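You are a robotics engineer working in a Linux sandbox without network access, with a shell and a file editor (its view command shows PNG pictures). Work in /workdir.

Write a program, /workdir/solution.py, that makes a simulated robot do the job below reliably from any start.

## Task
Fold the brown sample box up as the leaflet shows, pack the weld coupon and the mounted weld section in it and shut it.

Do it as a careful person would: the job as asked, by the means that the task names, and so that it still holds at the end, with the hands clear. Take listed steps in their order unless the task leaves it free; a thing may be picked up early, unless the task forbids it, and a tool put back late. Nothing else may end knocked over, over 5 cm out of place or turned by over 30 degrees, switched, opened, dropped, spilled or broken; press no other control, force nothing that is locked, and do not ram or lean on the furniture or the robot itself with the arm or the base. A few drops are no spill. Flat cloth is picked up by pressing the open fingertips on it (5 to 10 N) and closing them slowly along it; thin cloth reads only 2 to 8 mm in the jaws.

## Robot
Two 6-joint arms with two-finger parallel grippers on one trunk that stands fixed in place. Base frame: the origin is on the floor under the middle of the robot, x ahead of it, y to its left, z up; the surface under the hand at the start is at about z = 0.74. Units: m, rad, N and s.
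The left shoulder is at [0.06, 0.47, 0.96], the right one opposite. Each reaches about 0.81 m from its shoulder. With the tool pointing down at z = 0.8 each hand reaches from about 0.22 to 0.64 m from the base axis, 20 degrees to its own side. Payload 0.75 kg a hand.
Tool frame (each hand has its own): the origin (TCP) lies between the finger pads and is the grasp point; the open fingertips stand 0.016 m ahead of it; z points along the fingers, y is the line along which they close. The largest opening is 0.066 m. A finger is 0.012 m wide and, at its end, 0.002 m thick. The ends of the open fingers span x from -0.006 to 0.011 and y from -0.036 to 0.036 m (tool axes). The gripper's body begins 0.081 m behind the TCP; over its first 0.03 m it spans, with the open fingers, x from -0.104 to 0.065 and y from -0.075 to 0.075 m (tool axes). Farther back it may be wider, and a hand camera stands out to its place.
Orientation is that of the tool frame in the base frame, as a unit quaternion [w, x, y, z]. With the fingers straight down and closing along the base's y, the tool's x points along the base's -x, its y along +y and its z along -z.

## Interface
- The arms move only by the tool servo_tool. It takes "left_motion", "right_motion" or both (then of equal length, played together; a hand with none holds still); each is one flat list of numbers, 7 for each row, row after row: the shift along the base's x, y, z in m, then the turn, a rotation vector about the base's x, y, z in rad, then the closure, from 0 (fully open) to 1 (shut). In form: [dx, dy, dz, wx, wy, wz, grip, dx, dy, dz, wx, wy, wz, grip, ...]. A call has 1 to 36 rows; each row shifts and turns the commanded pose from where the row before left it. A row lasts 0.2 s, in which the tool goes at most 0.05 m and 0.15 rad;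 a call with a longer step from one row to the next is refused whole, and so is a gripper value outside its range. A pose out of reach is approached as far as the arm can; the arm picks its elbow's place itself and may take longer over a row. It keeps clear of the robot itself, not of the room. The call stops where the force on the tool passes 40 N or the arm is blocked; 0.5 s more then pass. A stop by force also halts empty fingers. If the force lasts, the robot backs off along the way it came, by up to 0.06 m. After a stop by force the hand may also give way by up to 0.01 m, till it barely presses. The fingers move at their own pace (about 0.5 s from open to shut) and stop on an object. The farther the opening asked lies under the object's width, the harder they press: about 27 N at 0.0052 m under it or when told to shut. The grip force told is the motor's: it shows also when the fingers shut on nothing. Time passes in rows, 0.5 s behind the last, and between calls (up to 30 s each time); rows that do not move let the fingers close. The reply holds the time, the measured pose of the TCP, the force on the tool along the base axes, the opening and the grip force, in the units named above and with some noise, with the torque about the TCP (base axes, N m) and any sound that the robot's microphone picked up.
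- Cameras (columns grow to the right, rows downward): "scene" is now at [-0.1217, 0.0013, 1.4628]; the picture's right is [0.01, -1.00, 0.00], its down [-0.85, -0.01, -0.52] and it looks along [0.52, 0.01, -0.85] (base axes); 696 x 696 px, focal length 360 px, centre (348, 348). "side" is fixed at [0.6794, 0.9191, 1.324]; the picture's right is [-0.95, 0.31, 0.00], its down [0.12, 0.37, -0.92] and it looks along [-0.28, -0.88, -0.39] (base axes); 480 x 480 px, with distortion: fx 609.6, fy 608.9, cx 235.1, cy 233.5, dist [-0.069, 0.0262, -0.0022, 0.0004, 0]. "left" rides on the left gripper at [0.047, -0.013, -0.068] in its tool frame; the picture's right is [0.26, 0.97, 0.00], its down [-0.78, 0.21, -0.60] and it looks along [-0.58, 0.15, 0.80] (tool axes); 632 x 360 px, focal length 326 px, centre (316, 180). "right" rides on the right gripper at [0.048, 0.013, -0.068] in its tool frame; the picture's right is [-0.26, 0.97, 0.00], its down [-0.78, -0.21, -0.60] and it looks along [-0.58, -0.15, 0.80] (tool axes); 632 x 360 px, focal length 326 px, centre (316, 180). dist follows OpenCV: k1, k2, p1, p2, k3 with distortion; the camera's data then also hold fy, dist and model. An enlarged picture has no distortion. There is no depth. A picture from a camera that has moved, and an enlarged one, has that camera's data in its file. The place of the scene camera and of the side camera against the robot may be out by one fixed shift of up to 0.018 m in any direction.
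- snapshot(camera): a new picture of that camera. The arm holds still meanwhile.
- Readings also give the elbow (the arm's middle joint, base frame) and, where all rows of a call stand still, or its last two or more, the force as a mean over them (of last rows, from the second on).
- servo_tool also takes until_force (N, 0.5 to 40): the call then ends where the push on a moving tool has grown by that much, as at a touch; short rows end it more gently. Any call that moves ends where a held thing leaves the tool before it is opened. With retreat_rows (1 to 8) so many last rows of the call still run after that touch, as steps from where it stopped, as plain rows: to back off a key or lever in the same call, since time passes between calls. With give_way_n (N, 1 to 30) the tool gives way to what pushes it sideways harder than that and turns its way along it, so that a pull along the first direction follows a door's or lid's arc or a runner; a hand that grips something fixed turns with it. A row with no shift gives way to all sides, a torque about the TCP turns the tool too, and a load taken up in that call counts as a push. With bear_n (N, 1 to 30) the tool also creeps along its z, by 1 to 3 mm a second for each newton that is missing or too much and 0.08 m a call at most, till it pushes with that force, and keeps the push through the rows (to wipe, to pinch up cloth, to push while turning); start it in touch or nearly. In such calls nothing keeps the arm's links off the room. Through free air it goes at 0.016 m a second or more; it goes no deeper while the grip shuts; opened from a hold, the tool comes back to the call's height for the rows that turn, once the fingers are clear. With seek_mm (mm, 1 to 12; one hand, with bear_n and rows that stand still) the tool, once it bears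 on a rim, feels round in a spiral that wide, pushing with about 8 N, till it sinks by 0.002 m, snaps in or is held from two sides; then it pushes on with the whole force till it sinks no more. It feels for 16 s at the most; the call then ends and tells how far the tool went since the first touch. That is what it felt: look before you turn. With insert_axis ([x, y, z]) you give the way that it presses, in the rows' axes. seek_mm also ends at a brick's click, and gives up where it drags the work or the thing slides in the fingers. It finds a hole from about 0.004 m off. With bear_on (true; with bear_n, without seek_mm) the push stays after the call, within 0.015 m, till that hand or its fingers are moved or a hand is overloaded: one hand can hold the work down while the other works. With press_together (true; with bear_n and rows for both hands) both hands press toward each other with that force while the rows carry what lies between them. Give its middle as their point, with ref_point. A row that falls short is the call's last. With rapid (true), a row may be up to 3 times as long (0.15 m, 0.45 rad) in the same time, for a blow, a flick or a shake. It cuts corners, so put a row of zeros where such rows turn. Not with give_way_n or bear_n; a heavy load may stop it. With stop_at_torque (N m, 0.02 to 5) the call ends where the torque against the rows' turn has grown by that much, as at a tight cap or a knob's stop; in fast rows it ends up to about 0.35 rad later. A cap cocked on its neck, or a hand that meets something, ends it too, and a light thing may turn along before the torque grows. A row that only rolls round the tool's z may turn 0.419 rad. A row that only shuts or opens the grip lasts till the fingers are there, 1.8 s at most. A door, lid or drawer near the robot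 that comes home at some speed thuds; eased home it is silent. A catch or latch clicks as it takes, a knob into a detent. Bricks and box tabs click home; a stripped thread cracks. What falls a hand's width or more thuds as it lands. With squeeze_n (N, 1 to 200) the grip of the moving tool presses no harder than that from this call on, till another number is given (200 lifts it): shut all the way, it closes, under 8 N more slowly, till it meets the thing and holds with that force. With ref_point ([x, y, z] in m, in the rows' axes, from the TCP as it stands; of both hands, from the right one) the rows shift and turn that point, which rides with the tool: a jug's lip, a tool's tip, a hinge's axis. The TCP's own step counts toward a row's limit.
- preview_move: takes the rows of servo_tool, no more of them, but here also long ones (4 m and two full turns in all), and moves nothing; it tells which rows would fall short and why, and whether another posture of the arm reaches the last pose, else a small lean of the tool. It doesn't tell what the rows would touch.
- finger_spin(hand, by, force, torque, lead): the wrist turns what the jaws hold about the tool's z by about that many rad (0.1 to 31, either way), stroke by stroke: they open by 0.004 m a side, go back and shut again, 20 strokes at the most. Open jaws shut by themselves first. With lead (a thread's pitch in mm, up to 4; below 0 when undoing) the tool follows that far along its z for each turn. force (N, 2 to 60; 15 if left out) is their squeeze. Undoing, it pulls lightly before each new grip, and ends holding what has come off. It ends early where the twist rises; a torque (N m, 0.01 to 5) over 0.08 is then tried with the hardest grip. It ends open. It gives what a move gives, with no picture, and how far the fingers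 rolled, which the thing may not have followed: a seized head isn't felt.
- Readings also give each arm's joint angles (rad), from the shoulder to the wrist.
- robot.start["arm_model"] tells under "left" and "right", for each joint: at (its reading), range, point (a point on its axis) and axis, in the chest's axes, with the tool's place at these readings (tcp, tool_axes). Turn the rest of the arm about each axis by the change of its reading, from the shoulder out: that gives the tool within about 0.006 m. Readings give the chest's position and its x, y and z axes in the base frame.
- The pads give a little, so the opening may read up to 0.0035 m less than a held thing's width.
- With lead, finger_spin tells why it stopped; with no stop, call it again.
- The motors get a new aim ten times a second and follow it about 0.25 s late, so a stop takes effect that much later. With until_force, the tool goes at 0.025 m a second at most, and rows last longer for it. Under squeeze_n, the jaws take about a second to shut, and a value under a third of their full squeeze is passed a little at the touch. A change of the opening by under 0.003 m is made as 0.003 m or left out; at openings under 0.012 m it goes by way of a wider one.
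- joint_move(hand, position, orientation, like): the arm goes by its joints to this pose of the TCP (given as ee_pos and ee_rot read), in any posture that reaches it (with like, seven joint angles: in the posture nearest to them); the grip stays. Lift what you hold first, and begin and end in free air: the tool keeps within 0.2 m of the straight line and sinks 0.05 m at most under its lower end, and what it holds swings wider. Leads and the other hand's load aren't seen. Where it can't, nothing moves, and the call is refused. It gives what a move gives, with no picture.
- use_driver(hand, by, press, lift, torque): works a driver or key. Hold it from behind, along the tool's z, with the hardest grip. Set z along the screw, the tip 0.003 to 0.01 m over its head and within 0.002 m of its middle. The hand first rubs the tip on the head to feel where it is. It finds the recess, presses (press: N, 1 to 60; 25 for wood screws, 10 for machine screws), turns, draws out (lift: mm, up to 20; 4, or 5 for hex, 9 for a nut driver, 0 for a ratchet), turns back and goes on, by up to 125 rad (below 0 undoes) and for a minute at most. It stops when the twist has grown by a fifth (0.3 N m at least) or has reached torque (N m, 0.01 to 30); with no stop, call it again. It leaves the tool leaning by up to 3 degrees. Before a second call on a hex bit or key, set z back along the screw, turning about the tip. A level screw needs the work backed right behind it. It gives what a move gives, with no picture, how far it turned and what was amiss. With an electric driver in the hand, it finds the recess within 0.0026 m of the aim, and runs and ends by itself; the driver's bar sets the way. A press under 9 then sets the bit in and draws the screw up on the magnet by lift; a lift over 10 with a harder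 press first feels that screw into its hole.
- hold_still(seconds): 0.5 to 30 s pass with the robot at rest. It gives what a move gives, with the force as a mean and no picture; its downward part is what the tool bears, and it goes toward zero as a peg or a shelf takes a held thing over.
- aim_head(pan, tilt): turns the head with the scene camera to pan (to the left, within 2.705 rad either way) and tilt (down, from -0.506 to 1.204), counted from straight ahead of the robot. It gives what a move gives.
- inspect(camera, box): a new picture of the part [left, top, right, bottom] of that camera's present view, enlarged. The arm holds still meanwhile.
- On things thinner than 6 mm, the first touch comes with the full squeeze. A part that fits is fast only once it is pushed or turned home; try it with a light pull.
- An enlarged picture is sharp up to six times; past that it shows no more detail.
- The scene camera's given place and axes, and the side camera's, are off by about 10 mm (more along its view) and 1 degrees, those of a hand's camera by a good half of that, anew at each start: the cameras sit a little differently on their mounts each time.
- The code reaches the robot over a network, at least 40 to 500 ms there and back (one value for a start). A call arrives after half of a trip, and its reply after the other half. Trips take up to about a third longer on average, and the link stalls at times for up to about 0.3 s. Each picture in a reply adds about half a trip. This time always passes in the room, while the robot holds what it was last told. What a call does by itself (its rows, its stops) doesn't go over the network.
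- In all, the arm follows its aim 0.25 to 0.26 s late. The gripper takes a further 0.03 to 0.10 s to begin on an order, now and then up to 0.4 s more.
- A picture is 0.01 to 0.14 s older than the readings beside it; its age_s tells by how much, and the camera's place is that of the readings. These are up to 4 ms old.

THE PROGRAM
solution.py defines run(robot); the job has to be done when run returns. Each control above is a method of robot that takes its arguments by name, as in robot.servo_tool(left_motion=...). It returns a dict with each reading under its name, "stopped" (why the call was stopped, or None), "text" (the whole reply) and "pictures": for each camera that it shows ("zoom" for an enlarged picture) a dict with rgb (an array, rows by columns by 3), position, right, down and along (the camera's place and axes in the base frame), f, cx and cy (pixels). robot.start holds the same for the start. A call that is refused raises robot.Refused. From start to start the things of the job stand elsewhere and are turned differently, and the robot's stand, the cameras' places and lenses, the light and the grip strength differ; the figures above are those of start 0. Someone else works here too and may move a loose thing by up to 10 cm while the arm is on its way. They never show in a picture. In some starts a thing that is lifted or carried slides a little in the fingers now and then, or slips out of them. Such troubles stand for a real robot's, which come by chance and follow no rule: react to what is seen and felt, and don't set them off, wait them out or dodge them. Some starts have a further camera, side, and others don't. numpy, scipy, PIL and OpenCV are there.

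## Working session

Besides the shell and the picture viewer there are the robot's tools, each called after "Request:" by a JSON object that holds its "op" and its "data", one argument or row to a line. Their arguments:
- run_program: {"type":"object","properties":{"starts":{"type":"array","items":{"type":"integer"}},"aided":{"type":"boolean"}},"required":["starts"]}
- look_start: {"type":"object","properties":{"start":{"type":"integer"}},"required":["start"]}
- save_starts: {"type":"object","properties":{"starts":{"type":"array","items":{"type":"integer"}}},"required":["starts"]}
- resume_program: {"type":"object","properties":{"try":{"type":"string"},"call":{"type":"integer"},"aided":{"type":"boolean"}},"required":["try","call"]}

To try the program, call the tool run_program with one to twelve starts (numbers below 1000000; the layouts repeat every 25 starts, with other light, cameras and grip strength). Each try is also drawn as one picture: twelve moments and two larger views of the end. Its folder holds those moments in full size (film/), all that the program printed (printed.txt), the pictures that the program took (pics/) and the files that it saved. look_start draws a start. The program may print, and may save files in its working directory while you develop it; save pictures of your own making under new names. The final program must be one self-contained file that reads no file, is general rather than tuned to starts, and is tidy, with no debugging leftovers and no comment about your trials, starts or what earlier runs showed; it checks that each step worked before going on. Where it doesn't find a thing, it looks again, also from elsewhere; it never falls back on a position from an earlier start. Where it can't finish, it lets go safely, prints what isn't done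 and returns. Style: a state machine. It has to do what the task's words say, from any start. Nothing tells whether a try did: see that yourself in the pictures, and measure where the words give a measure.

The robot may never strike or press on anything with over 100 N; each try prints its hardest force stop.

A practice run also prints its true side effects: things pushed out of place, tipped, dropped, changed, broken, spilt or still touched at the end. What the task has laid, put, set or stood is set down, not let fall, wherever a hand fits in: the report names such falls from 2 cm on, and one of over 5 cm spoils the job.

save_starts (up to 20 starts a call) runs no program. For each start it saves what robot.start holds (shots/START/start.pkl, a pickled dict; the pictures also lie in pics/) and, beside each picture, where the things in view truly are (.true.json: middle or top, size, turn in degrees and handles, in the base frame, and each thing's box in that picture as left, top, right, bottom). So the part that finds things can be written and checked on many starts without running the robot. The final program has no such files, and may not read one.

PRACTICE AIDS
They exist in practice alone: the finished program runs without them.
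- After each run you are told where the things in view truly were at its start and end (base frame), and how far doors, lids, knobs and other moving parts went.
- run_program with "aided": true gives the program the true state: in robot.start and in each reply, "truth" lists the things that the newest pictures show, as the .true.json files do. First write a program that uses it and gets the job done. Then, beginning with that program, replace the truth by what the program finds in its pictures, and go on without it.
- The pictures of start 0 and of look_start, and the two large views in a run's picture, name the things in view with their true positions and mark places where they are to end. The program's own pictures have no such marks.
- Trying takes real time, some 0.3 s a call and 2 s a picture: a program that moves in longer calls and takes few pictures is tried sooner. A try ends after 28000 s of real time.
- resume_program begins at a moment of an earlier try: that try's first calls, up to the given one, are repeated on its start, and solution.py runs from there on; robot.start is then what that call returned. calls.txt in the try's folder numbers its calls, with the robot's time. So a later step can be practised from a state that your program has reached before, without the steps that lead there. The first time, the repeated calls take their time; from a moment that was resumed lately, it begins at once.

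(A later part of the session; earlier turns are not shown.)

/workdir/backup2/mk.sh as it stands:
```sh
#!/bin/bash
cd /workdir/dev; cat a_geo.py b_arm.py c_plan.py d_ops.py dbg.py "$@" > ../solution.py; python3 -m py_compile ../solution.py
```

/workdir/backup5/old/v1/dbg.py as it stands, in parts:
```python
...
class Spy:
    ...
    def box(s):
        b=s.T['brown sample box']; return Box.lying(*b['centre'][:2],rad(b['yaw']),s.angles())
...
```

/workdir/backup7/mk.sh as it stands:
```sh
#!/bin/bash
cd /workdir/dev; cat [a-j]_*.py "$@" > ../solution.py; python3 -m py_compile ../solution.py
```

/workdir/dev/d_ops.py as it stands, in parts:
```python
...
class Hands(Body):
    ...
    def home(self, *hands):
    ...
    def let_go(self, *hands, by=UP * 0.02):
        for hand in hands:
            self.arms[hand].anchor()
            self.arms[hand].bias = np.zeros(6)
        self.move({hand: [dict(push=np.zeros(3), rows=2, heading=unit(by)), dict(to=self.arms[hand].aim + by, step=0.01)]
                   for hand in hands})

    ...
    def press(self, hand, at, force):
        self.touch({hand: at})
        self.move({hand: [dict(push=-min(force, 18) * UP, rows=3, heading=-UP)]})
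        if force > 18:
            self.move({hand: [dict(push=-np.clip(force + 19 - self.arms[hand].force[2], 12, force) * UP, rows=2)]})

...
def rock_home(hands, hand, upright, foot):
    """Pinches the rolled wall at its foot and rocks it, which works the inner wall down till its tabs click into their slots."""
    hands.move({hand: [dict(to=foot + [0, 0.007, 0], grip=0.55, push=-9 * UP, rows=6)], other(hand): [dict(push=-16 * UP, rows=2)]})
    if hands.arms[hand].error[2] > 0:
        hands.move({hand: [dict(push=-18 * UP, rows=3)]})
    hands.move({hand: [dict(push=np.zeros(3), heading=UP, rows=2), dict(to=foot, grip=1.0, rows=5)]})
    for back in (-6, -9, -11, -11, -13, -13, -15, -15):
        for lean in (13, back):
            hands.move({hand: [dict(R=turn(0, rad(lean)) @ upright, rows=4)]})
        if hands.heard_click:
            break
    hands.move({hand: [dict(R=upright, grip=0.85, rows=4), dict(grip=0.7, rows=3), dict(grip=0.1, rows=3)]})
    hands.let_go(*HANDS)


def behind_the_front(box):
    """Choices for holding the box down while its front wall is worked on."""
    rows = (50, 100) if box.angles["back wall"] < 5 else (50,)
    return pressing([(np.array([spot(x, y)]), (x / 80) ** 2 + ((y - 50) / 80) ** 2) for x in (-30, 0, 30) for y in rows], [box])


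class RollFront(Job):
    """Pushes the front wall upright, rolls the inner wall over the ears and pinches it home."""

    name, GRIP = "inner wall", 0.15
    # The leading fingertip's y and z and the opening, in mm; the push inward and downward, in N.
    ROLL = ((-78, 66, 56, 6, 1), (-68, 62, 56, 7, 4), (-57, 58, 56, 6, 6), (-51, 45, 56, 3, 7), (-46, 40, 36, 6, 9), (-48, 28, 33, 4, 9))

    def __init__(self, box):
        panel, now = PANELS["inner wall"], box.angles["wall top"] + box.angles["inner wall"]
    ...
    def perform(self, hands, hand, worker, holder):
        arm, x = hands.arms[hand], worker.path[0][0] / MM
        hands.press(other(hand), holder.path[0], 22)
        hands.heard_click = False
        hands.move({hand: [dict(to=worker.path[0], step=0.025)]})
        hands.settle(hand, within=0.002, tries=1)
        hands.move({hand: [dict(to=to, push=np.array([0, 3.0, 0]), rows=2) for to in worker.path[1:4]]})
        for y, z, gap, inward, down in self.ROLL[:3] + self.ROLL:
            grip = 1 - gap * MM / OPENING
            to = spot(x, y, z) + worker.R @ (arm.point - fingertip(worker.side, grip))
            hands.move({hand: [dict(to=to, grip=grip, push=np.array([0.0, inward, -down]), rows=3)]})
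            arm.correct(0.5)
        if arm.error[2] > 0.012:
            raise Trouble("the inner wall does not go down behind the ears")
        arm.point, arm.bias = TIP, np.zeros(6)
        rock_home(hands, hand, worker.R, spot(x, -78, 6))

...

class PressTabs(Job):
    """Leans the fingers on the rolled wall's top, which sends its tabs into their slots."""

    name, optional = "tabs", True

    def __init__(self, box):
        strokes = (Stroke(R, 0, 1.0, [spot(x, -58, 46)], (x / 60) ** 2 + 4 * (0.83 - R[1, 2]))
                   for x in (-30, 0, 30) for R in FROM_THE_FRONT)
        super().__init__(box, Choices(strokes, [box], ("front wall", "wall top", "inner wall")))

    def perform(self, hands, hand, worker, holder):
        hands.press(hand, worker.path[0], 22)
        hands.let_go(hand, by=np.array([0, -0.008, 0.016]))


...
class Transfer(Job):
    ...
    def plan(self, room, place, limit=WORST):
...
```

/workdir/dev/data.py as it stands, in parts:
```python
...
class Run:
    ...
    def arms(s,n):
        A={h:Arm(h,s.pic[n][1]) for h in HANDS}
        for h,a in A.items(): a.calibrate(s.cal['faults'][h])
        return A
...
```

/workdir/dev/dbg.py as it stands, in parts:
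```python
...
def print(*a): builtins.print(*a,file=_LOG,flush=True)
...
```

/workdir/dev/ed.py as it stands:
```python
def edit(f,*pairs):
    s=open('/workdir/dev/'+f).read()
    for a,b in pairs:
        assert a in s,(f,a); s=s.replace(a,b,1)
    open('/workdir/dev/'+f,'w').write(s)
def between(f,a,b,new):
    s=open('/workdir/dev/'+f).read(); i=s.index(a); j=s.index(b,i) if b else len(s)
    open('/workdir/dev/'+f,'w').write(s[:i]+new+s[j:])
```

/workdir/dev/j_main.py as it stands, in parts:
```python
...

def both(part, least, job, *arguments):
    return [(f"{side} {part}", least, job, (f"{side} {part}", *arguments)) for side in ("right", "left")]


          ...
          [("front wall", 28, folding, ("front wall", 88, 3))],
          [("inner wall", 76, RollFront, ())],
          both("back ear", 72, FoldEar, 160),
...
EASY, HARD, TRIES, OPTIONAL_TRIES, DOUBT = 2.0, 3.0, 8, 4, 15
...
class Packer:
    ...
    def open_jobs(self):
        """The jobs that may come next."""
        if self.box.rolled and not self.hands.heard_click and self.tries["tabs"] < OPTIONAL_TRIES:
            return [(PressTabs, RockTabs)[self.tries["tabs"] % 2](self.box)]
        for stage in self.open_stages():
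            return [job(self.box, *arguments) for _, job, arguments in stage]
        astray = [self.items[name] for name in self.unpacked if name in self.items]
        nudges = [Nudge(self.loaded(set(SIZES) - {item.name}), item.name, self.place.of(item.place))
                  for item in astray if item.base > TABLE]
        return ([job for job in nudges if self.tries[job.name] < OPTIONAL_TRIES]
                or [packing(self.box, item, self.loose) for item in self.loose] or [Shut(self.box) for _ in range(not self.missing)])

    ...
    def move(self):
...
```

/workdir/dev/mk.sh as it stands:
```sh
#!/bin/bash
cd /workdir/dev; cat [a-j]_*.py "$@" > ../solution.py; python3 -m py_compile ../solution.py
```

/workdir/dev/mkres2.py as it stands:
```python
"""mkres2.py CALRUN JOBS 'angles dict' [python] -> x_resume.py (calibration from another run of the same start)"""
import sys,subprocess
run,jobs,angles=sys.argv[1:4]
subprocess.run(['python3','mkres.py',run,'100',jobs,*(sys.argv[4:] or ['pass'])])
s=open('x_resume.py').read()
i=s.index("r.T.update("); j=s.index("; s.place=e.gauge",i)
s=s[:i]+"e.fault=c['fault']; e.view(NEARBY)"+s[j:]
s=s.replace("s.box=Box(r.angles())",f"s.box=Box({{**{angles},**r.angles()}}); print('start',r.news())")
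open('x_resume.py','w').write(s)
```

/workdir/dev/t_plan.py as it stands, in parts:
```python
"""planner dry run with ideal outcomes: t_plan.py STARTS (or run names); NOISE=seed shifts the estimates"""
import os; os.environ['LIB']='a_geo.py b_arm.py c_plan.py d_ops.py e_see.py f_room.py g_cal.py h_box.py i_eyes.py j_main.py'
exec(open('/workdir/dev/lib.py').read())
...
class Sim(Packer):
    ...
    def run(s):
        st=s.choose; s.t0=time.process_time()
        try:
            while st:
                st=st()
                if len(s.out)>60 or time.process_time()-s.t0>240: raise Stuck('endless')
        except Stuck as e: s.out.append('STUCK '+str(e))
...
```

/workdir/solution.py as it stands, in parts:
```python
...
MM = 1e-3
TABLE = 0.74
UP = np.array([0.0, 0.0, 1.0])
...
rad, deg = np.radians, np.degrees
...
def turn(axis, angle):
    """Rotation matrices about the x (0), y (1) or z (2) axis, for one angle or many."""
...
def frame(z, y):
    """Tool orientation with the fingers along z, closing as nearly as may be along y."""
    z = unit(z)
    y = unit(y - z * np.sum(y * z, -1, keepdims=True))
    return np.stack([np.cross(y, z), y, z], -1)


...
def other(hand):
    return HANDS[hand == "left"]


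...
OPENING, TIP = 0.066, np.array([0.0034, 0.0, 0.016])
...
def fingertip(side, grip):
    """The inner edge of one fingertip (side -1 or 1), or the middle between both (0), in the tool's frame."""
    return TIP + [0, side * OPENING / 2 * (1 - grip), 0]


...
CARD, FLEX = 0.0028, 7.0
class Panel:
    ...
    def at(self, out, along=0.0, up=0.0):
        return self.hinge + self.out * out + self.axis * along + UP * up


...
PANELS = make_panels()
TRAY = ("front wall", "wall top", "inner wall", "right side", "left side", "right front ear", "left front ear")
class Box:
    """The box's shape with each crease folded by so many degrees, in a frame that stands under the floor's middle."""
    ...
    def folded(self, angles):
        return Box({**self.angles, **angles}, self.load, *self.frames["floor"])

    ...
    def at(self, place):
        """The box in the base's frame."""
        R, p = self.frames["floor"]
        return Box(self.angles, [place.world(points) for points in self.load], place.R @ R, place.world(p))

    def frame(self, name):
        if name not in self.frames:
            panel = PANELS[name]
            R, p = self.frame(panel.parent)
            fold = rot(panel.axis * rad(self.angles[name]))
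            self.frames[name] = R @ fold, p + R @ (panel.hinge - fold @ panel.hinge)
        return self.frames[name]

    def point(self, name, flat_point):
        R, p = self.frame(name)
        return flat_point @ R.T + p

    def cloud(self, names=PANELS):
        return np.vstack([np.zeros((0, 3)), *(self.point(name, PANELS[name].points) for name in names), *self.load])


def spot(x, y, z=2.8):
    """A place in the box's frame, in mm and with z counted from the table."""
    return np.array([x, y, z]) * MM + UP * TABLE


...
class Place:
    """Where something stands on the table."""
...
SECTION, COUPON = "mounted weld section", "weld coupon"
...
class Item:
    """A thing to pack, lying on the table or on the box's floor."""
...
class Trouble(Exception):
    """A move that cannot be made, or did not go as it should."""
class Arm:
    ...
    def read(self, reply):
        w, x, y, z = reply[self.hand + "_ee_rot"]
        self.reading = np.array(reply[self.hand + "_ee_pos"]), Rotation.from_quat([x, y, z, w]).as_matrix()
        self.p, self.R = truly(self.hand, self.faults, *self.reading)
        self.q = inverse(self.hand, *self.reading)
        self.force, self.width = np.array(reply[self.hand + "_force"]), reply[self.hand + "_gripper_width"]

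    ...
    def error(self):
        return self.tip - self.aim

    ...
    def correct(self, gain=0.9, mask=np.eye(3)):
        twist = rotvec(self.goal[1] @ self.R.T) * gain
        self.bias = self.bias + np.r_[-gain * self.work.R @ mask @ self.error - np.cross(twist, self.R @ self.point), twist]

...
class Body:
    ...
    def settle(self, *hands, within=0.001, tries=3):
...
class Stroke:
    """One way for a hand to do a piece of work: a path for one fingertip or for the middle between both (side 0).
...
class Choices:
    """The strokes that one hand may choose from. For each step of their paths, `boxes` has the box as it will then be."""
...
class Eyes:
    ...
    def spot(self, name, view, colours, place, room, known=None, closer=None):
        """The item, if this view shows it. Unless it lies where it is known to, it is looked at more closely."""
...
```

```bash
cd /workdir/dev; python3 - <<'E'
from ed import *
edit('d_ops.py',('(-6, -9, -11, -11, -13, -13, -15, -15)','(-6, -9, -11, -11, -12, -12)'))
edit('j_main.py',('''        if self.box.rolled and not self.hands.heard_click and self.tries["tabs"] < OPTIONAL_TRIES:
            return [(PressTabs, RockTabs)[self.tries["tabs"] % 2](self.box)]
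''','''        if not self.box.rolled:
            self.tries["tabs"] = 0
        elif not self.hands.heard_click and self.tries["tabs"] < OPTIONAL_TRIES:
            return [(RockTabs, PressTabs)[self.tries["tabs"] % 2](self.box)]
'''))
E
cp [a-j]_*.py ../backup8/
python3 mkres2.py 068_start211 6 "dict.fromkeys(TRAY,90.0)" "s.tries['tabs']=4"; ./mk.sh dbg.py x_cmp.py x_resume.py; python3 -c "import runpy,os; os.chdir('/tmp'); runpy.run_path('/workdir/solution.py')" && echo ok; cut -c1-420 /tmp/plans_new.txt | sed 's/[CD][0-9](\([-0-9,]*\))/m/g' | cut -c1-260
```

```text
ok
0 62s PARK-sec:0.4 PARK-cou:0.8 m m lid:0.2 m Ls:0.8 m m Rs:1.1 Rfe:1.2 m Lfe:0.4 m fw:0.5 roll:0.3 m Lbe:0.5 m Rbe:0.5 m bw:1.8 Rw:1.4 m flap:0.7 m Lw:1.1 m cou:0.3 sec:0.6 shut:0.1
1 62s m lid:0.5 m m m Rs:0.8 PARK-sec:0.9 PARK-sec:1.0 PARK-cou:0.7 m m Ls:1.2 Lfe:1.5 m Rfe:0.4 fw:0.5 roll:0.2 m Rbe:0.5 m m Lbe:0.5 m bw:1.8 Lw:1.7 flap:1.7 m Rw:1.0 cou:0.0 sec:0.9 m shut:0.0
2 46s m lid:0.2 PARK-sec:0.2 m Ls:1.2 m Rs:1.0 Rfe:1.7 m Lfe:0.4 m fw:0.5 roll:0.2 m Lbe:0.5 m Rbe:0.7 m bw:1.8 flap:1.2 Rw:1.6 m Lw:1.0 m cou:0.0 sec:1.0 m shut:0.0
3 42s lid:1.1 m Rs:1.3 PARK-cou:0.2 m Ls:1.1 Lfe:0.4 m Rfe:0.8 fw:0.9 roll:0.2 m Lbe:0.5 m m Rbe:0.5 m bw:1.8 Rw:1.9 m flap:0.7 m Lw:1.0 m cou:0.0 sec:1.3 m shut:0.0
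4 43s lid:0.6 m Rs:2.0 m Ls:1.7 Lfe:0.9 m Rfe:0.8 fw:1.0 roll:0.5 m Lbe:0.5 m Rbe:2.2 m bw:1.8 flap:1.4 m Lw:0.9 m Rw:0.9 m cou:0.0 sec:1.3 m shut:0.0
5 42s lid:0.3 m Rs:1.2 m Ls:1.2 Lfe:1.0 m Rfe:0.8 fw:1.4 roll:0.5 m Lbe:0.5 m Rbe:2.2 m bw:1.8 flap:1.1 m Lw:0.9 m Rw:1.0 m cou:0.0 sec:1.1 m shut:0.0
6 45s m lid:0.2 m Rs:1.7 PARK-sec:0.2 m Ls:1.1 Lfe:0.6 m Rfe:0.8 fw:0.5 roll:0.3 m Lbe:0.5 m m Rbe:0.5 m bw:1.8 flap:1.6 m Rw:0.9 m Lw:1.0 m sec:0.4 m cou:3.7 m shut:0.0
7 54s lid:0.3 m Ls:1.0 m m Rs:0.9 m Lfe:0.4 m Rfe:0.8 fw:1.6 roll:0.2 m Lbe:0.5 m Rbe:1.0 m bw:1.8 m flap:0.7 m Rw:0.9 m Lw:0.9 m cou:0.0 m sec:0.2 shut:0.0
8 45s lid:1.0 m Rs:0.9 m Ls:1.5 m Lfe:0.4 m Rfe:0.8 m fw:0.5 roll:1.9 m Lbe:0.5 m Rbe:2.2 m bw:1.8 flap:1.7 Lw:1.8 m Rw:1.0 m cou:0.0 sec:1.3 m shut:0.0
9 43s PARK-cou:2.3 m m lid:0.2 m m Rs:0.8 m Ls:1.2 Rfe:0.9 Lfe:1.5 m fw:0.5 roll:0.8 Lbe:0.6 m Rbe:2.2 m bw:1.8 flap:0.8 Lw:1.2 m Rw:0.9 m cou:1.1 sec:4.7 m shut:0.0
10 48s m lid:0.2 m Ls:1.1 m m Rs:1.3 Rfe:1.3 m Lfe:0.4 fw:1.0 roll:0.2 m Lbe:0.5 m Rbe:2.3 m bw:1.8 flap:1.5 m Lw:0.9 m Rw:1.0 m cou:0.0 sec:0.5 m shut:0.0
11 49s lid:0.2 m Rs:1.9 PARK-sec:0.2 PARK-cou:0.2 m Ls:1.2 Lfe:0.7 m Rfe:0.8 fw:0.8 roll:0.2 m Lbe:0.5 m m Rbe:0.5 m bw:1.8 flap:1.6 m Rw:0.9 m Lw:1.0 m cou:0.0 sec:0.7 m shut:0.0
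12 60s lid:0.8 m m m Rs:0.8 PARK-sec:1.0 m Ls:3.9 Lfe:0.8 m Rfe:0.4 fw:0.6 roll:0.3 m Lbe:0.5 m Rbe:2.2 m bw:1.8 flap:1.6 m Lw:0.9 m Rw:1.0 m cou:0.0 sec:0.5 m shut:0.0
13 56s lid:0.9 m Ls:1.0 m m Rs:1.0 m Lfe:0.4 m Rfe:0.8 m fw:0.5 roll:0.4 Lbe:0.5 m Rbe:0.6 bw:2.2 m Rw:0.8 m flap:1.0 m Lw:0.9 m cou:0.0 m sec:0.2 m shut:0.0
14 43s m lid:0.2 m m Rs:0.9 PARK-cou:0.5 m Ls:1.1 Lfe:1.1 m Rfe:0.8 fw:0.8 roll:0.5 m Lbe:0.6 m Rbe:0.5 m bw:1.8 m flap:0.7 m Lw:1.0 m Rw:1.0 m cou:0.3 sec:1.5 shut:0.7
15 49s lid:0.5 m Rs:1.0 m m Ls:1.5 Lfe:1.1 m Rfe:0.4 fw:0.5 roll:0.3 m Rbe:0.5 m Lbe:0.5 m bw:1.8 m flap:0.7 Lw:1.3 m Rw:1.0 m cou:0.0 sec:0.8 m shut:0.0
16 49s m lid:0.5 m Ls:0.9 m m Rs:1.0 m Rfe:0.8 m Lfe:0.7 fw:0.5 roll:0.3 m Lbe:0.5 m Rbe:1.2 bw:1.8 m Rw:0.8 m flap:0.9 m Lw:1.0 m cou:0.0 m sec:0.3 m shut:0.1
17 45s m lid:0.3 PARK-sec:4.7 m Rs:1.1 PARK-cou:4.3 m Ls:1.5 Rfe:0.8 m Lfe:1.0 m fw:0.5 roll:1.1 Lbe:1.9 m Rbe:3.4 m bw:1.8 flap:0.7 Lw:1.5 m Rw:1.5 sec:0.2 m cou:1.3 m shut:0.0
18 53s m lid:0.2 m Rs:1.0 m Ls:1.3 Lfe:1.8 m Rfe:0.4 m fw:0.6 roll:0.3 m Lbe:0.5 m Rbe:2.2 m bw:1.8 flap:1.7 m Lw:1.2 m Rw:1.0 m cou:0.0 sec:0.3 m shut:0.0
19 41s m lid:0.2 m m Rs:1.9 PARK-cou:0.2 m Ls:1.1 Lfe:0.8 m Rfe:0.8 fw:0.6 roll:0.5 m Lbe:0.5 m Rbe:1.1 bw:1.8 flap:0.8 m Rw:0.9 m Lw:0.9 cou:0.0 sec:1.0 m shut:0.0
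20 44s m lid:0.2 PARK-sec:1.4 m Rs:0.8 PARK-cou:1.5 m Ls:1.3 m Lfe:0.4 m Rfe:0.8 m fw:0.5 roll:0.6 Lbe:0.6 m Rbe:0.7 m bw:1.8 m flap:0.7 m Lw:1.0 m Rw:1.0 m cou:0.3 sec:1.8 shut:0.1
21 47s lid:0.3 Ls:3.3 PARK-sec:1.0 m Rs:3.7 Rfe:1.1 m Lfe:0.4 m fw:0.5 roll:0.3 Lbe:0.8 m Rbe:2.2 m bw:1.8 flap:1.8 m Lw:0.9 m m Rw:0.9 m cou:0.0 sec:0.4 m shut:0.0
22 58s m lid:0.2 PARK-cou:1.8 PARK-sec:0.2 m Ls:1.2 m m Rs:2.2 Rfe:0.8 m Lfe:0.4 fw:1.0 roll:0.3 m Lbe:0.5 m m Rbe:0.6 m bw:1.8 Rw:2.0 m flap:0.7 m Lw:1.0 m cou:0.0 m sec:0.3 m shut:0.0
```

Request:
{"op": "resume_program", "data": {
  "try": "067_start211",
  "call": 376,
  "aided": true
}}

```text
start 211: the program ran to its end; ended at 983 s after 132 calls; force stops 0; side effects: none; picture: runs/070_start211/film.png
truly, at the start (base frame, m): brown sample box middle [0.435, 0.037, 0.741], turned 165.0 degrees; weld coupon middle [0.573, 0.251, 0.749], turned -176.0 degrees; brown sample box inside top [0.434, 0.035, 0.743], turned 165.0 degrees; mounted weld section middle [0.345, 0.286, 0.749], turned -17.0 degrees; brown sample box inner wall middle [0.476, 0.191, 0.741], turned to 0.0 degrees (shut 90.0, open 0.0); brown sample box right front ear middle [0.351, 0.17, 0.741], turned to -0.0 degrees (shut 90.0, open 0.0); brown sample box wall top middle [0.469, 0.165, 0.741], turned to -0.0 degrees (shut 90.0, open 0.0); brown sample box right back ear middle [0.296, -0.035, 0.741], turned to 0.0 degrees (shut 90.0, open 0.0); brown sample box right lid wing middle [0.279, -0.139, 0.741], turned to 0.0 degrees (shut 90.0, open 0.0); brown sample box front wall middle [0.462, 0.139, 0.741], turned to -0.0 degrees (shut 90.0, open 0.0); brown sample box back wall middle [0.408, -0.065, 0.741], turned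 to -0.0 degrees (shut 90.0, open 0.0); brown sample box right side middle [0.323, 0.066, 0.741], turned to 0.0 degrees (shut 90.0, open 0.0); brown sample box lid middle [0.382, -0.163, 0.741], turned to 0.0 degrees (shut 90.0, open 0.0); brown sample box left front ear middle [0.574, 0.111, 0.741], turned to -0.0 degrees (shut 90.0, open 0.0); brown sample box lid flap middle [0.357, -0.255, 0.741], turned to 0.0 degrees (shut 90.0, open 0.0); brown sample box left back ear middle [0.519, -0.095, 0.741], turned to 0.0 degrees (shut 90.0, open 0.0)
truly, at the end (base frame, m): brown sample box middle [0.427, 0.011, 0.742], turned -15.0 degrees; weld coupon middle [0.628, 0.446, 0.749], turned -178.0 degrees; brown sample box inside top [0.428, 0.012, 0.743], turned -15.0 degrees; mounted weld section middle [0.538, 0.476, 0.749], turned -16.0 degrees; brown sample box left lid wing middle [0.377, 0.235, 0.77], turned to 0.0 degrees (shut 90.0, open 0.0); brown sample box lid flap middle [0.502, 0.292, 0.803], turned to 0.7 degrees (shut 90.0, open 0.0); brown sample box left back ear middle [0.348, 0.134, 0.767], turned to -40.5 degrees (shut 90.0, open 0.0); brown sample box lid middle [0.479, 0.205, 0.769], turned to 21.6 degrees (shut 90.0, open 0.0); brown sample box wall top middle [0.398, -0.098, 0.783], turned to 22.0 degrees (shut 90.0, open 0.0); brown sample box inner wall middle [0.403, -0.082, 0.802], turned to 63.5 degrees (shut 90.0, open 0.0)
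truly, parts that move: brown sample box inner wall turns from 90 (shut) to 0 (open) degrees: 0 at the start, 0 to 108 on the way, 63.5 at the end; brown sample box right front ear turns from 90 (shut) to 0 (open) degrees: -0 at the start, -0 to 89.4 on the way, 88.8 at the end; brown sample box wall top turns from 90 (shut) to 0 (open) degrees: -0 at the start, -1 to 70 on the way, 22 at the end; brown sample box right back ear turns from 90 (shut) to 0 (open) degrees: 0 at the start, -34.8 to 147.4 on the way, 85.3 at the end; brown sample box right lid wing turns from 90 (shut) to 0 (open) degrees: 0 at the start, 0 to 0 on the way, 0 at the end; brown sample box front wall turns from 90 (shut) to 0 (open) degrees: -0 at the start, -0 to 90.5 on the way, 51.9 at the end; brown sample box back wall turns from 90 (shut) to 0 (open) degrees: -0 at the start, -1.3 to 0.1 on the way, -1 at the end; brown sample box right side turns from 90 (shut) to 0 (open) degrees: 0 at the start, 0 to 90.6 on the way, 88.2 at the end
```

```bash
cd /workdir/runs; grep -E "^  |^[a-z]" 070_start211/out.txt | cut -c1-170; awk '/do .*RollFront/{c++} c==1' 070_start211/out.txt | sed -n 10,34p | cut -c1-170; tail -2 /tmp/plans_new.txt | grep -c STUCK
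```

```text
start Ls=90.8 lid=20.9 wt=69.8 fw=89.7 iw=108.0 box=(438,-76,33.0,0)
  look 4 (443,-74,34)  wt=90 iw=90 Rbe=-34 Lbe=-40 | err(-0,0,0.1) 
  item 6 mounted weld section (537,477,0)  err 4mm 0d tilt 0
  item 6 weld coupon (629,447,2)  err 3mm -0d tilt 0
  do 6 t=737 cpu=7 Carry move the box 0.0 (443,-74,34) ->(403,16,14) r dir0 tilt0 q[44 35 94 0 51 -80] |
  look 17 (403,15,13)   | err(-0,-1,0.1) 
  do 17 t=764 cpu=11 FoldEar right back ear 1.0 (403,15,13)  l dir55 tilt10 q[-41 52 62 10 70 67] | r dir30 tilt15 q[58 44 83 -6 38 -132] |
  look 38 (405,14,15)  fw=53 wt=55 iw=61 Rbe=85 | err(-0,-1,0.1) fl:5/1
  do 38 t=816 cpu=17 RollFront inner wall 0.4 (405,14,15)  r dir0 tilt0 q[40 43 76 0 61 25] | l dir0 tilt0 q[-48 42 87 0 52 -123] |
inner wall: the inner wall does not go down behind the ears
  look 67 (408,14,15)  wt=30 | err(0,-1,0.1) fl:5/1 wt:30/25 iw:59/64
  do 67 t=865 cpu=23 RollFront inner wall 0.4 (408,14,15)  r dir0 tilt0 q[40 42 75 0 64 25] | l dir0 tilt0 q[-48 42 86 0 52 -123] |
inner wall: the inner wall does not go down behind the ears
  look 94 (409,13,15)   | err(0,-1,0.1) fl:6/1 wt:31/23 iw:57/64
  do 94 t=911 cpu=30 RollFront inner wall 0.4 (409,13,15)  r dir0 tilt0 q[40 42 74 0 64 24] | l dir0 tilt0 q[-48 42 86 0 52 -123] |
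inner wall: the inner wall does not go down behind the ears
  look 121 (410,12,15)   | err(-0,-1,0.1) fl:6/1 wt:31/22 iw:55/64
  do 121 t=958 cpu=37 Carry move the box 0.0 (410,12,15) ->(430,12,345) l dir180 tilt3 q[-60 53 58 -3 70 15] |
  look 132 (432,13,346)  wt=34 fl=-0 | err(0,-1,0.2) wt:34/22 iw:54/64
48 perform r[-2 -130 33] e[-2 2 -2] F[0 1 2] w56  
49 settle r[-2 -131 33] e[-2 1 -3] F[2 1 2] w56  
50 perform r[-4 -60 54] e[-4 10 2] F[-6 -4 0] w56 wt=55.9 
51 perform r[-8 -58 68] e[-8 20 2] F[8 5 -2] w56  
52 perform r[-10 -54 61] e[-10 14 -1] F[-6 -5 0] w56  
53 perform r[-6 -56 52] e[-6 1 -6] F[-5 -3 1] w56  
54 perform r[3 -73 71] e[3 5 5] F[8 5 -3] w56  
55 perform r[-4 -64 60] e[-4 4 -2] F[-6 -4 1] w56  
56 perform r[-2 -60 53] e[-2 -3 -5] F[-6 -4 1] w56  
57 perform r[1 -63 40] e[1 -12 -5] F[-6 -3 1] w56  
58 perform r[4 -50 46] e[4 -14 6] F[-12 -11 18] w46 wt=25.7 fw=68.9 iw=76.5 box=(404,10,15.0,0) 
59 perform r[4 -33 49] e[4 4 21] F[-7 -6 31] w46 wt=1.8 fw=90.5 iw=79.1 
inner wall: the inner wall does not go down behind the ears
60 give_up r[-2 -39 11] e[-2 -3 -17] F[2 -1 3] wt=25.3 fw=67.4 iw=63.7 
61 let_go r[-2 -40 79] e[0 -1 -1] F[3 0 -3] fw=52.1 
62 let_go l[1 102 22] e[-1 3 -1] F[1 0 -4] lid=21.9 box=(403,11,15.0,0) 
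63 leave r[-1 -39 117] e[1 0 -3] F[2 2 -3] | l[0 101 118] e[-1 2 -2] F[0 0 -3]  
64 travel r[-244 -356 271] e[-1 1 -3] F[4 0 1] | l[-33 433 274] e[-3 4 0] F[3 -1 0]  
65 home l[-33 432 274] e[-2 3 0] F[2 -1 1]  
  look 67 (408,14,15)  wt=30 | err(0,-1,0.1) fl:5/1 wt:30/25 iw:59/64
0
```

```bash
cd /workdir/dev; python3 - <<'E'
from ed import *
between('d_ops.py','class RollFront(Job):','class PressTabs(Job):','''ASTRIDE_THE_FRONT = [(x, frame(turn(1, rad(skew)) @ -UP, np.array([0.0, side, 0.0])), side, (skew / 25) ** 2 + (x / 40) ** 2)
                     for x in (-20, 0, 20) for skew in (0, 14, -14, 28, -28) for side in (-1, 1)]


class Roll(Job):
    """Brings the front wall upright and the inner wall over the ears, and rocks it home."""

    name = "inner wall"

    def __init__(self, box, workers, boxes):
        front = ("front wall", "wall top", "inner wall", "right front ear", "left front ear")
        super().__init__(box.folded(dict.fromkeys(TRAY, 90)), Choices(workers, boxes, front), behind_the_front(boxes[-2]))

    def perform(self, hands, hand, worker, holder):
        arm = hands.arms[hand]
        hands.press(other(hand), holder.path[0], 22)
        hands.heard_click = False
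        hands.move({hand: [dict(to=worker.path[0], step=0.025)]})
        hands.settle(hand, within=0.002, tries=1)
        for way in self.moves(worker):
            hands.move({hand: way})
            if len(way) == 1:
                arm.correct(0.5)
        if arm.error[2] > 0.012:
            raise Trouble("the inner wall does not go down behind the ears")
        arm.point, arm.bias = TIP, np.zeros(6)
        rock_home(hands, hand, worker.turns[-1], spot(worker.x, -78, 6))

    def give_up(self, hands, plan):
        hands.move({plan.hand: [dict(grip=0.0, rows=3)]})
        hands.let_go(plan.hand, by=UP * 0.07)
        hands.let_go(other(plan.hand))


class RollFront(Roll):
    """The inner finger leads: it pushes the straight wall up and rides over it. Then the outer finger holds the front wall."""

    # The leading fingertip's y and z and the opening, in mm; the push inward and downward, in N.
    STEPS = ((-78, 66, 56, 6, 1), (-68, 62, 56, 7, 4), (-57, 58, 56, 6, 6), (-51, 45, 56, 3, 7), (-46, 40, 36, 6, 9), (-48, 28, 33, 4, 9))

    def __init__(self, box):
        panel, now = PANELS["inner wall"], box.angles["wall top"] + box.angles["inner wall"]
        rising = [box.folded({"front wall": a}) for a in np.linspace(min(box.angles["front wall"] + 25, 80), 90, 3)]
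        pushed = panel.at(np.interp(now, (5, 30), (0.024, 0.006)), 0, -CARD / 2)
        arc = np.array([b.point("inner wall", pushed) for b in rising])
        edge = box.point("inner wall", panel.at(panel.length))
        start = np.array([0, box.cloud()[:, 1].min() - 0.022, min(edge[2] - 0.02, arc[0, 2])])
        path = np.array([start, *arc, *(spot(0, y, z) for y, z, *_ in self.STEPS[2:4])])
        super().__init__(box, [Stroke(R, side, 0.15, path + [x * MM, 0, 0], cost, x=x) for x, R, side, cost in ASTRIDE_THE_FRONT],
                         [box, *rising, *(rising[-1].folded({"wall top": top, "inner wall": 14}) for top in (65, 92))])

    def moves(self, worker):
        yield [dict(to=to, push=np.array([0, 3.0, 0]), rows=2) for to in worker.path[1:4]]
        for y, z, gap, inward, down in self.STEPS[:3] + self.STEPS:
            grip = 1 - gap * MM / OPENING
            to = spot(worker.x, y, z) + worker.R @ (worker.point - fingertip(worker.side, grip))
            yield [dict(to=to, grip=grip, push=np.array([0.0, inward, -down]), rows=3)]


class RollAgain(Roll):
    """For a roll that has sprung open: the outer finger pushes it upright, then the inner finger swings down on it."""

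    # The outer fingertip's y and z and the opening, in mm; the fingers' lean, in degrees; the push inward and downward, in N.
    STEPS = ((-128, 33, 66, 28, 0, 0), (-100, 36, 66, 28, 3, 0), (-83, 39, 66, 28, 6, 0), (-83, 39, 44, 28, 6, 0),
             (-83, 39, 38, 14, 6, 5), (-82, 38, 36, 0, 6, 9), (-81, 28, 33, 0, 4, 9))

    def __init__(self, box):
        y, z, gaps, leans = np.transpose(self.STEPS)[:4]
        leans = turn(0, rad(leans))
        path = np.c_[0 * y, y, z] * MM + UP * TABLE + leans[:, :, 1] * gaps[:, None] * MM / 2
        super().__init__(box, [Stroke(leans @ R, 0, 1 - gaps * MM / OPENING, path + [x * MM, 0, 0], cost, x=x)
                               for x, R, _, cost in ASTRIDE_THE_FRONT], [box] + [box.folded({"front wall": 90})] * (len(path) - 1))

    def moves(self, worker):
        for to, R, grip, (*_, inward, down) in list(zip(worker.path, worker.turns, worker.grips, self.STEPS))[1:]:
            yield [dict(to=to, R=R, grip=grip, push=np.array([0.0, inward, -down]), rows=4)]


class RockTabs(Job):
    """Takes hold of a rolled wall whose tabs have not clicked, and rocks it home."""

    name, optional = "tabs", True

    def __init__(self, box):
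        strokes = (Stroke(R, 0, 0.4, [spot(x, -78, 8)], cost) for x, R, _, cost in ASTRIDE_THE_FRONT)
        super().__init__(box, Choices(strokes, [box], ("floor", *TRAY)), behind_the_front(box))

    def perform(self, hands, hand, worker, holder):
        hands.press(other(hand), holder.path[0], 22)
        hands.move({hand: [dict(to=worker.path[0] + UP * 0.025, step=0.025)]})
        rock_home(hands, hand, worker.R, worker.path[0] - UP * 0.002)


''')
edit('j_main.py',('''def both(part''','''def rolling(box):
    return RollAgain(box) if box.angles["wall top"] + box.angles["inner wall"] > 75 else RollFront(box)


def both(part'''),('76, RollFront, ()','76, rolling, ()'))
E
python3 mkres2.py 068_start211 4 "dict.fromkeys(TRAY,90.0)" "s.tries['tabs']=4"; ./mk.sh dbg.py x_cmp.py x_resume.py; python3 - <<'E'
import runpy,os,numpy as np; os.chdir('/tmp')
g=runpy.run_path('/workdir/solution.py'); old=runpy.run_path('/workdir/backup7/final_a.py')
base={**dict.fromkeys(g['TRAY'],88.0),'lid':21,'right back ear':85,'left back ear':-40}
for a in ((53,55,61),(52,25,60),(85,80,60)):
    b=g['Box']({**base,**dict(zip(('front wall','wall top','inner wall'),a))}); j=g['rolling'](b); p=j.plan(g['Room'](),g['Place'](0.405,0.014,0.26)); print(type(j).__name__,p.cost,p.hand,len(list(j.moves(p.worker))))
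A={**base,'front wall':47,'wall top':0,'inner wall':0}
for m in (g,old):
    p=m['RollFront'](m['Box'](A)).plan(m['Room'](),m['Place'](0.405,0.014,0.26)); print(p.cost,p.hand,p.worker.path.round(4).tolist()[:3],p.holder.path)
E
```

```text
RollAgain 0.4433682937341229 right 6
RollAgain 0.4433682937341229 right 6
RollAgain 0.4433682937341229 right 6
0.42505839839577675 right [[0.0, -0.1737, 0.7967], [0.0, -0.1072, 0.8159], [0.0, -0.0952, 0.819]] [[0.    0.1   0.743]]
0.42505839839577675 right [[0.0, -0.1737, 0.7967], [0.0, -0.1072, 0.8159], [0.0, -0.0952, 0.819]] [[0.    0.1   0.743]]
```

```bash
cd /workdir/dev; python3 - <<'E'
from ed import *
edit('d_ops.py',('''        for way in self.moves(worker):
            hands.move({hand: way})
            if len(way) == 1:
                arm.correct(0.5)
''','''        self.roll(hands, hand, worker)
'''),
('''    def moves(self, worker):
        yield [dict(to=to, push=np.array([0, 3.0, 0]), rows=2) for to in worker.path[1:4]]
''','''    def roll(self, hands, hand, worker):
        hands.move({hand: [dict(to=to, push=np.array([0, 3.0, 0]), rows=2) for to in worker.path[1:4]]})
'''),
('''            yield [dict(to=to, grip=grip, push=np.array([0.0, inward, -down]), rows=3)]
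''','''            hands.move({hand: [dict(to=to, grip=grip, push=np.array([0.0, inward, -down]), rows=3)]})
            hands.arms[hand].correct(0.5)
'''),
('''    def moves(self, worker):
''','''    def roll(self, hands, hand, worker):
'''),
('''            yield [dict(to=to, R=R, grip=grip, push=np.array([0.0, inward, -down]), rows=4)]
''','''            hands.move({hand: [dict(to=to, R=R, grip=grip, push=np.array([0.0, inward, -down]), rows=4)]})
            hands.arms[hand].correct(0.5)
'''))
E
./mk.sh dbg.py x_cmp.py x_resume.py; python3 -c "import runpy,os; os.chdir('/tmp'); runpy.run_path('/workdir/solution.py')" && echo ok
```

```text
ok
```

Request:
{"op": "resume_program", "data": {
  "try": "067_start211",
  "call": 376,
  "aided": true
}}

```text
start 211: the program ran to its end; ended at 900 s after 77 calls; force stops 0; side effects: none; picture: runs/071_start211/film.png
truly, at the start (base frame, m): brown sample box middle [0.435, 0.037, 0.741], turned 165.0 degrees; weld coupon middle [0.573, 0.251, 0.749], turned -176.0 degrees; brown sample box inside top [0.434, 0.035, 0.743], turned 165.0 degrees; mounted weld section middle [0.345, 0.286, 0.749], turned -17.0 degrees; brown sample box inner wall middle [0.476, 0.191, 0.741], turned to 0.0 degrees (shut 90.0, open 0.0); brown sample box right front ear middle [0.351, 0.17, 0.741], turned to -0.0 degrees (shut 90.0, open 0.0); brown sample box wall top middle [0.469, 0.165, 0.741], turned to -0.0 degrees (shut 90.0, open 0.0); brown sample box right back ear middle [0.296, -0.035, 0.741], turned to 0.0 degrees (shut 90.0, open 0.0); brown sample box right lid wing middle [0.279, -0.139, 0.741], turned to 0.0 degrees (shut 90.0, open 0.0); brown sample box front wall middle [0.462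, 0.139, 0.741], turned to -0.0 degrees (shut 90.0, open 0.0); brown sample box back wall middle [0.408, -0.065, 0.741], turned to -0.0 degrees (shut 90.0, open 0.0); brown sample box right side middle [0.323, 0.066, 0.741], turned to 0.0 degrees (shut 90.0, open 0.0); brown sample box lid middle [0.382, -0.163, 0.741], turned to 0.0 degrees (shut 90.0, open 0.0); brown sample box left front ear middle [0.574, 0.111, 0.741], turned to -0.0 degrees (shut 90.0, open 0.0); brown sample box lid flap middle [0.357, -0.255, 0.741], turned to 0.0 degrees (shut 90.0, open 0.0); brown sample box left back ear middle [0.519, -0.095, 0.741], turned to 0.0 degrees (shut 90.0, open 0.0)
truly, at the end (base frame, m): brown sample box middle [0.406, -0.055, 0.742], turned 166.0 degrees; weld coupon middle [0.628, 0.446, 0.749], turned -178.0 degrees; brown sample box inside top [0.406, -0.056, 0.743], turned 166.0 degrees; mounted weld section middle [0.538, 0.476, 0.749], turned -16.0 degrees; brown sample box lid flap middle [0.334, -0.337, 0.803], turned to 0.7 degrees (shut 90.0, open 0.0); brown sample box right lid wing middle [0.253, -0.226, 0.77], turned to 0.0 degrees (shut 90.0, open 0.0); brown sample box lid middle [0.356, -0.25, 0.769], turned to 21.5 degrees (shut 90.0, open 0.0); brown sample box left lid wing middle [0.458, -0.279, 0.77], turned to 0.0 degrees (shut 90.0, open 0.0); brown sample box right back ear middle [0.323, -0.117, 0.767], turned to 84.6 degrees (shut 90.0, open 0.0); brown sample box back wall middle [0.38, -0.157, 0.742], turned to -1.0 degrees (shut 90.0, open 0.0); brown sample box left back ear middle [0.488, -0.178, 0.766], turned to -40.5 degrees (shut 90.0, open 0.0)
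truly, parts that move: brown sample box inner wall turns from 90 (shut) to 0 (open) degrees: 0 at the start, 0 to 108.6 on the way, 98.8 at the end; brown sample box right front ear turns from 90 (shut) to 0 (open) degrees: -0 at the start, -0 to -0 on the way, -0 at the end; brown sample box wall top turns from 90 (shut) to 0 (open) degrees: -0 at the start, -0 to 80.5 on the way, 80.2 at the end; brown sample box right back ear turns from 90 (shut) to 0 (open) degrees: 0 at the start, -34.8 to 146.1 on the way, 84.6 at the end; brown sample box right lid wing turns from 90 (shut) to 0 (open) degrees: 0 at the start, 0 to 0 on the way, 0 at the end; brown sample box front wall turns from 90 (shut) to 0 (open) degrees: -0 at the start, -0 to 90.7 on the way, 89.5 at the end; brown sample box back wall turns from 90 (shut) to 0 (open) degrees: -0 at the start, -1.3 to 0.8 on the way, -1 at the end; brown sample box right side turns from 90 (shut) to 0 (open) degrees: 0 at the start, 0 to 90.5 on the way, 88.9 at the end
```

```bash
cd /workdir/runs; grep -E "^  |^[a-z]" 071_start211/out.txt | cut -c1-170; awk '/do .*Roll/{c++} c==1' 071_start211/out.txt | grep -E "perform|roll|rock|settle r|give" | cut -c1-170
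```

```text
start Ls=90.8 lid=20.9 wt=69.8 fw=89.7 iw=108.0 box=(438,-76,33.0,0)
  look 4 (443,-74,34)  wt=90 iw=90 Rbe=-34 Lbe=-40 | err(-0,0,0.1) 
  item 6 mounted weld section (537,477,0)  err 4mm 0d tilt 0
  item 6 weld coupon (629,447,2)  err 3mm -0d tilt 0
  do 6 t=737 cpu=7 Carry move the box 0.0 (443,-74,34) ->(403,16,14) r dir0 tilt0 q[44 35 94 0 51 -80] |
  look 18 (403,14,13)   | err(-1,-0,-0.0) 
  do 18 t=766 cpu=11 FoldEar right back ear 1.0 (403,14,13)  l dir55 tilt10 q[-41 52 61 10 70 67] | r dir30 tilt15 q[58 44 83 -6 38 -132] |
  look 38 (406,14,15)  fw=53 wt=54 iw=61 Rbe=84 Ls=87 | err(0,-0,0.3) fl:5/1
  do 38 t=817 cpu=17 RollAgain inner wall 0.4 (406,14,15)  r dir90 tilt28 q[36 42 81 34 51 1] | l dir-120 tilt15 q[-42 39 95 -20 42 -103] |
  look 65 (411,15,16)  fw=90 wt=90 iw=90 Ls=90 | err(-1,-0,0.0) fl:6/1
  do 65 t=866 cpu=26 Carry move the box 0.8 (411,15,16) ->(411,-45,166) r dir-90 tilt15 q[64 56 53 -10 82 140] |
  look 77 (412,-51,166)  fl=2 | err(0,-1,0.1) 
48 perform r[-2 -98 45] e[-2 1 -4] F[0 0 2]  
49 settle r[-2 -98 44] e[-2 0 -4] F[0 0 0]  
50 roll r[0 -67 54] e[0 3 2] F[-5 -4 2] fw=72.1 
51 roll r[1 -54 56] e[1 -1 1] F[-8 -10 2] fw=90.5 
52 roll r[3 -63 50] e[3 0 1] F[7 -2 1] w44 box=(405,10,15.0,0) 
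53 roll r[-2 -65 40] e[-2 0 -4] F[-5 -8 2] w38  
54 roll r[-2 -65 33] e[-2 -1 -5] F[-5 -10 4] w36 wt=60.2 iw=65.5 box=(405,11,15.0,0) 
55 roll r[-3 -67 23] e[-3 -3 -5] F[0 -3 6] w32 wt=66.3 iw=74.3 
56 rock_home r[-7 -69 2] e[-7 2 -4] F[-1 1 18] w30 | l[1 99 4] e[1 -1 0] F[-2 4 22] wt=71.6 fw=87.8 iw=82.0 Rs=87.9 
57 rock_home r[-2 -78 3] e[-2 0 -3] F[8 6 0] w9 fw=89.9 iw=108.6 box=(407,12,16.0,0) 
58 rock_home r[-3 -76 3] e[-3 2 -3] F[11 8 0] w13 box=(406,11,16.0,0) 
59 rock_home r[-1 -79 5] e[-1 -1 -1] F[-12 -9 4] w9 wt=80.5 iw=100.0 Rs=88.9 box=(407,11,16.0,1) heard: click, click
60 rock_home r[0 -78 4] e[0 0 -2] F[8 6 -3] w59 iw=98.8 box=(407,12,16.0,0) 
69 settle r[-92 -3 28] e[0 -3 -2] F[-4 -4 1] w40  
71 perform r[67 -104 29] e[5 0 -3] F[10 5 -4] bw=-1.1 box=(410,-51,166.0,1) 
72 settle r[62 -106 31] e[0 -3 0] F[9 5 -4] box=(406,-55,166.0,1) 
73 perform r[62 -106 32] e[0 -2 0] F[6 2 -3] w40 box=(406,-55,166.0,0) 
```

```bash
cd /workdir/dev; cp [a-j]_*.py ../backup8/; cat > /tmp/t200.py <<'E'
import sys; sys.argv=['x']
src=open('/workdir/dev/t_plan.py').read().split("if __name__")[0]; exec(src)
def setup():
    s=Sim('068_start200'); s.items={COUPON:Item(COUPON,Place(0.446,0.213,0.0)),SECTION:Item(SECTION,Place(0.55,0.271,0))}; return s
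s=setup(); s.box=Box({'lid':21,'right side':88,'left side':88,**{k:-20 for k in PANELS if 'ear' in k}}); s.place=Place(0.54,0.02,rad(66)); s.run(); print(' '.join(s.out))
s=setup(); s.heard_click=True; s.box=Box({'lid':21,**dict.fromkeys(TRAY,90),'right back ear':-27,'left back ear':-27}); s.place=Place(0.407,0.01,rad(8))
w=Sim.work
def work(s):
    b=s.box; n=w(s)
    if s.job.name=='right back ear': s.box=b
    return n
Sim.work=work; s.run(); print(' '.join(s.out))
E
OMP_NUM_THREADS=1 python3 /tmp/t200.py; tail -2 /tmp/plans_new.txt | sed 's/[CD][0-9](\([-0-9,]*\))/m/g' | cut -c1-240; ./mk.sh; python3 /tmp/unused.py; awk 'length>140' ../solution.py | wc -l
```

```text
C1(40,-10,4) Rfe:0.4 Lfe:1.9 C0(32,-13,356) fw:0.6 roll:0.3 C0(40,-4,175) Lbe:0.6 C0(40,2,215) Rbe:2.2 C0(40,8,176) bw:2.0 flap:1.7 C0(54,8,104) Lw:0.9 C3(62,-10,94) Rw:1.1 C1(44,3,95) cou:0.0 sec:0.4 C0(46,3,166) shut:0.0
PARK-sec:2.7 C4(41,-5,166) Lbe:0.7 C0(41,-2,218) Rbe:2.2 Rbe:2.2 Rbe:2.2 C0(45,2,237) Rbe:2.2 Rbe:2.2 Rbe:2.2 C0(41,-1,257) Rbe:2.2 Rbe:2.2 STUCK 'right back ear' has been tried 8 times
23 49s lid:0.2 m m m Rs:1.5 m Ls:1.2 Lfe:1.3 m Rfe:0.8 m fw:0.5 roll:0.6 Lbe:0.5 m Rbe:2.2 m bw:1.8 flap:1.5 m Lw:0.9 m Rw:1.1 m cou:0.0 sec:0.6 m shut:0.0
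24 59s m lid:0.5 m Rs:0.9 m Ls:1.7 m Lfe:0.7 m Rfe:0.8 m fw:0.5 m roll:0.2 m Lbe:0.5 m Rbe:2.2 m bw:1.8 m Lw:0.6 m flap:0.8 m m Rw:0.9 m cou:0.0 sec:0.6 m shut:0.0
  arg unused lines_up 768 {'eyes', 'plan'}
  arg unused moved 772 {'plan', 'place'}
  arg unused standing 1061 {'room', 'place'}
  arg unused perform 1122 {'holder'}
  arg unused perform 1391 {'holder'}
  arg unused perform 1591 {'holder'}
  arg unused moved 1642 {'plan'}
2687 lines; longest [(140, 2681), (140, 834), (139, 1497), (139, 1081), (138, 1478), (138, 1324), (137, 2189), (137, 1514), (136, 1494), (136, 120), (135, 2560), (135, 2251)]
0 44
[(1323, "    # The leading fingertip's y and z and the opening, in mm; the push inward and downward, in N."), (1349, "    # The outer fingertip's y and z and the opening, in mm; the fingers' lean, in degrees; the push inward and downward, in N."), (2445, "# The leaflet's folds. Those of a stage may come in any order: the crease, the least angle that will do, the job and its arguments.")]
0
```

```bash
cd /workdir; cp solution.py backup8/final_b.py; md5sum solution.py; python3 -c "import runpy,os; os.chdir('/tmp'); runpy.run_path('/workdir/solution.py')" && echo ok
```

```text
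8d26cc2494b72688d2d71b329e3d76be  solution.py
ok
```

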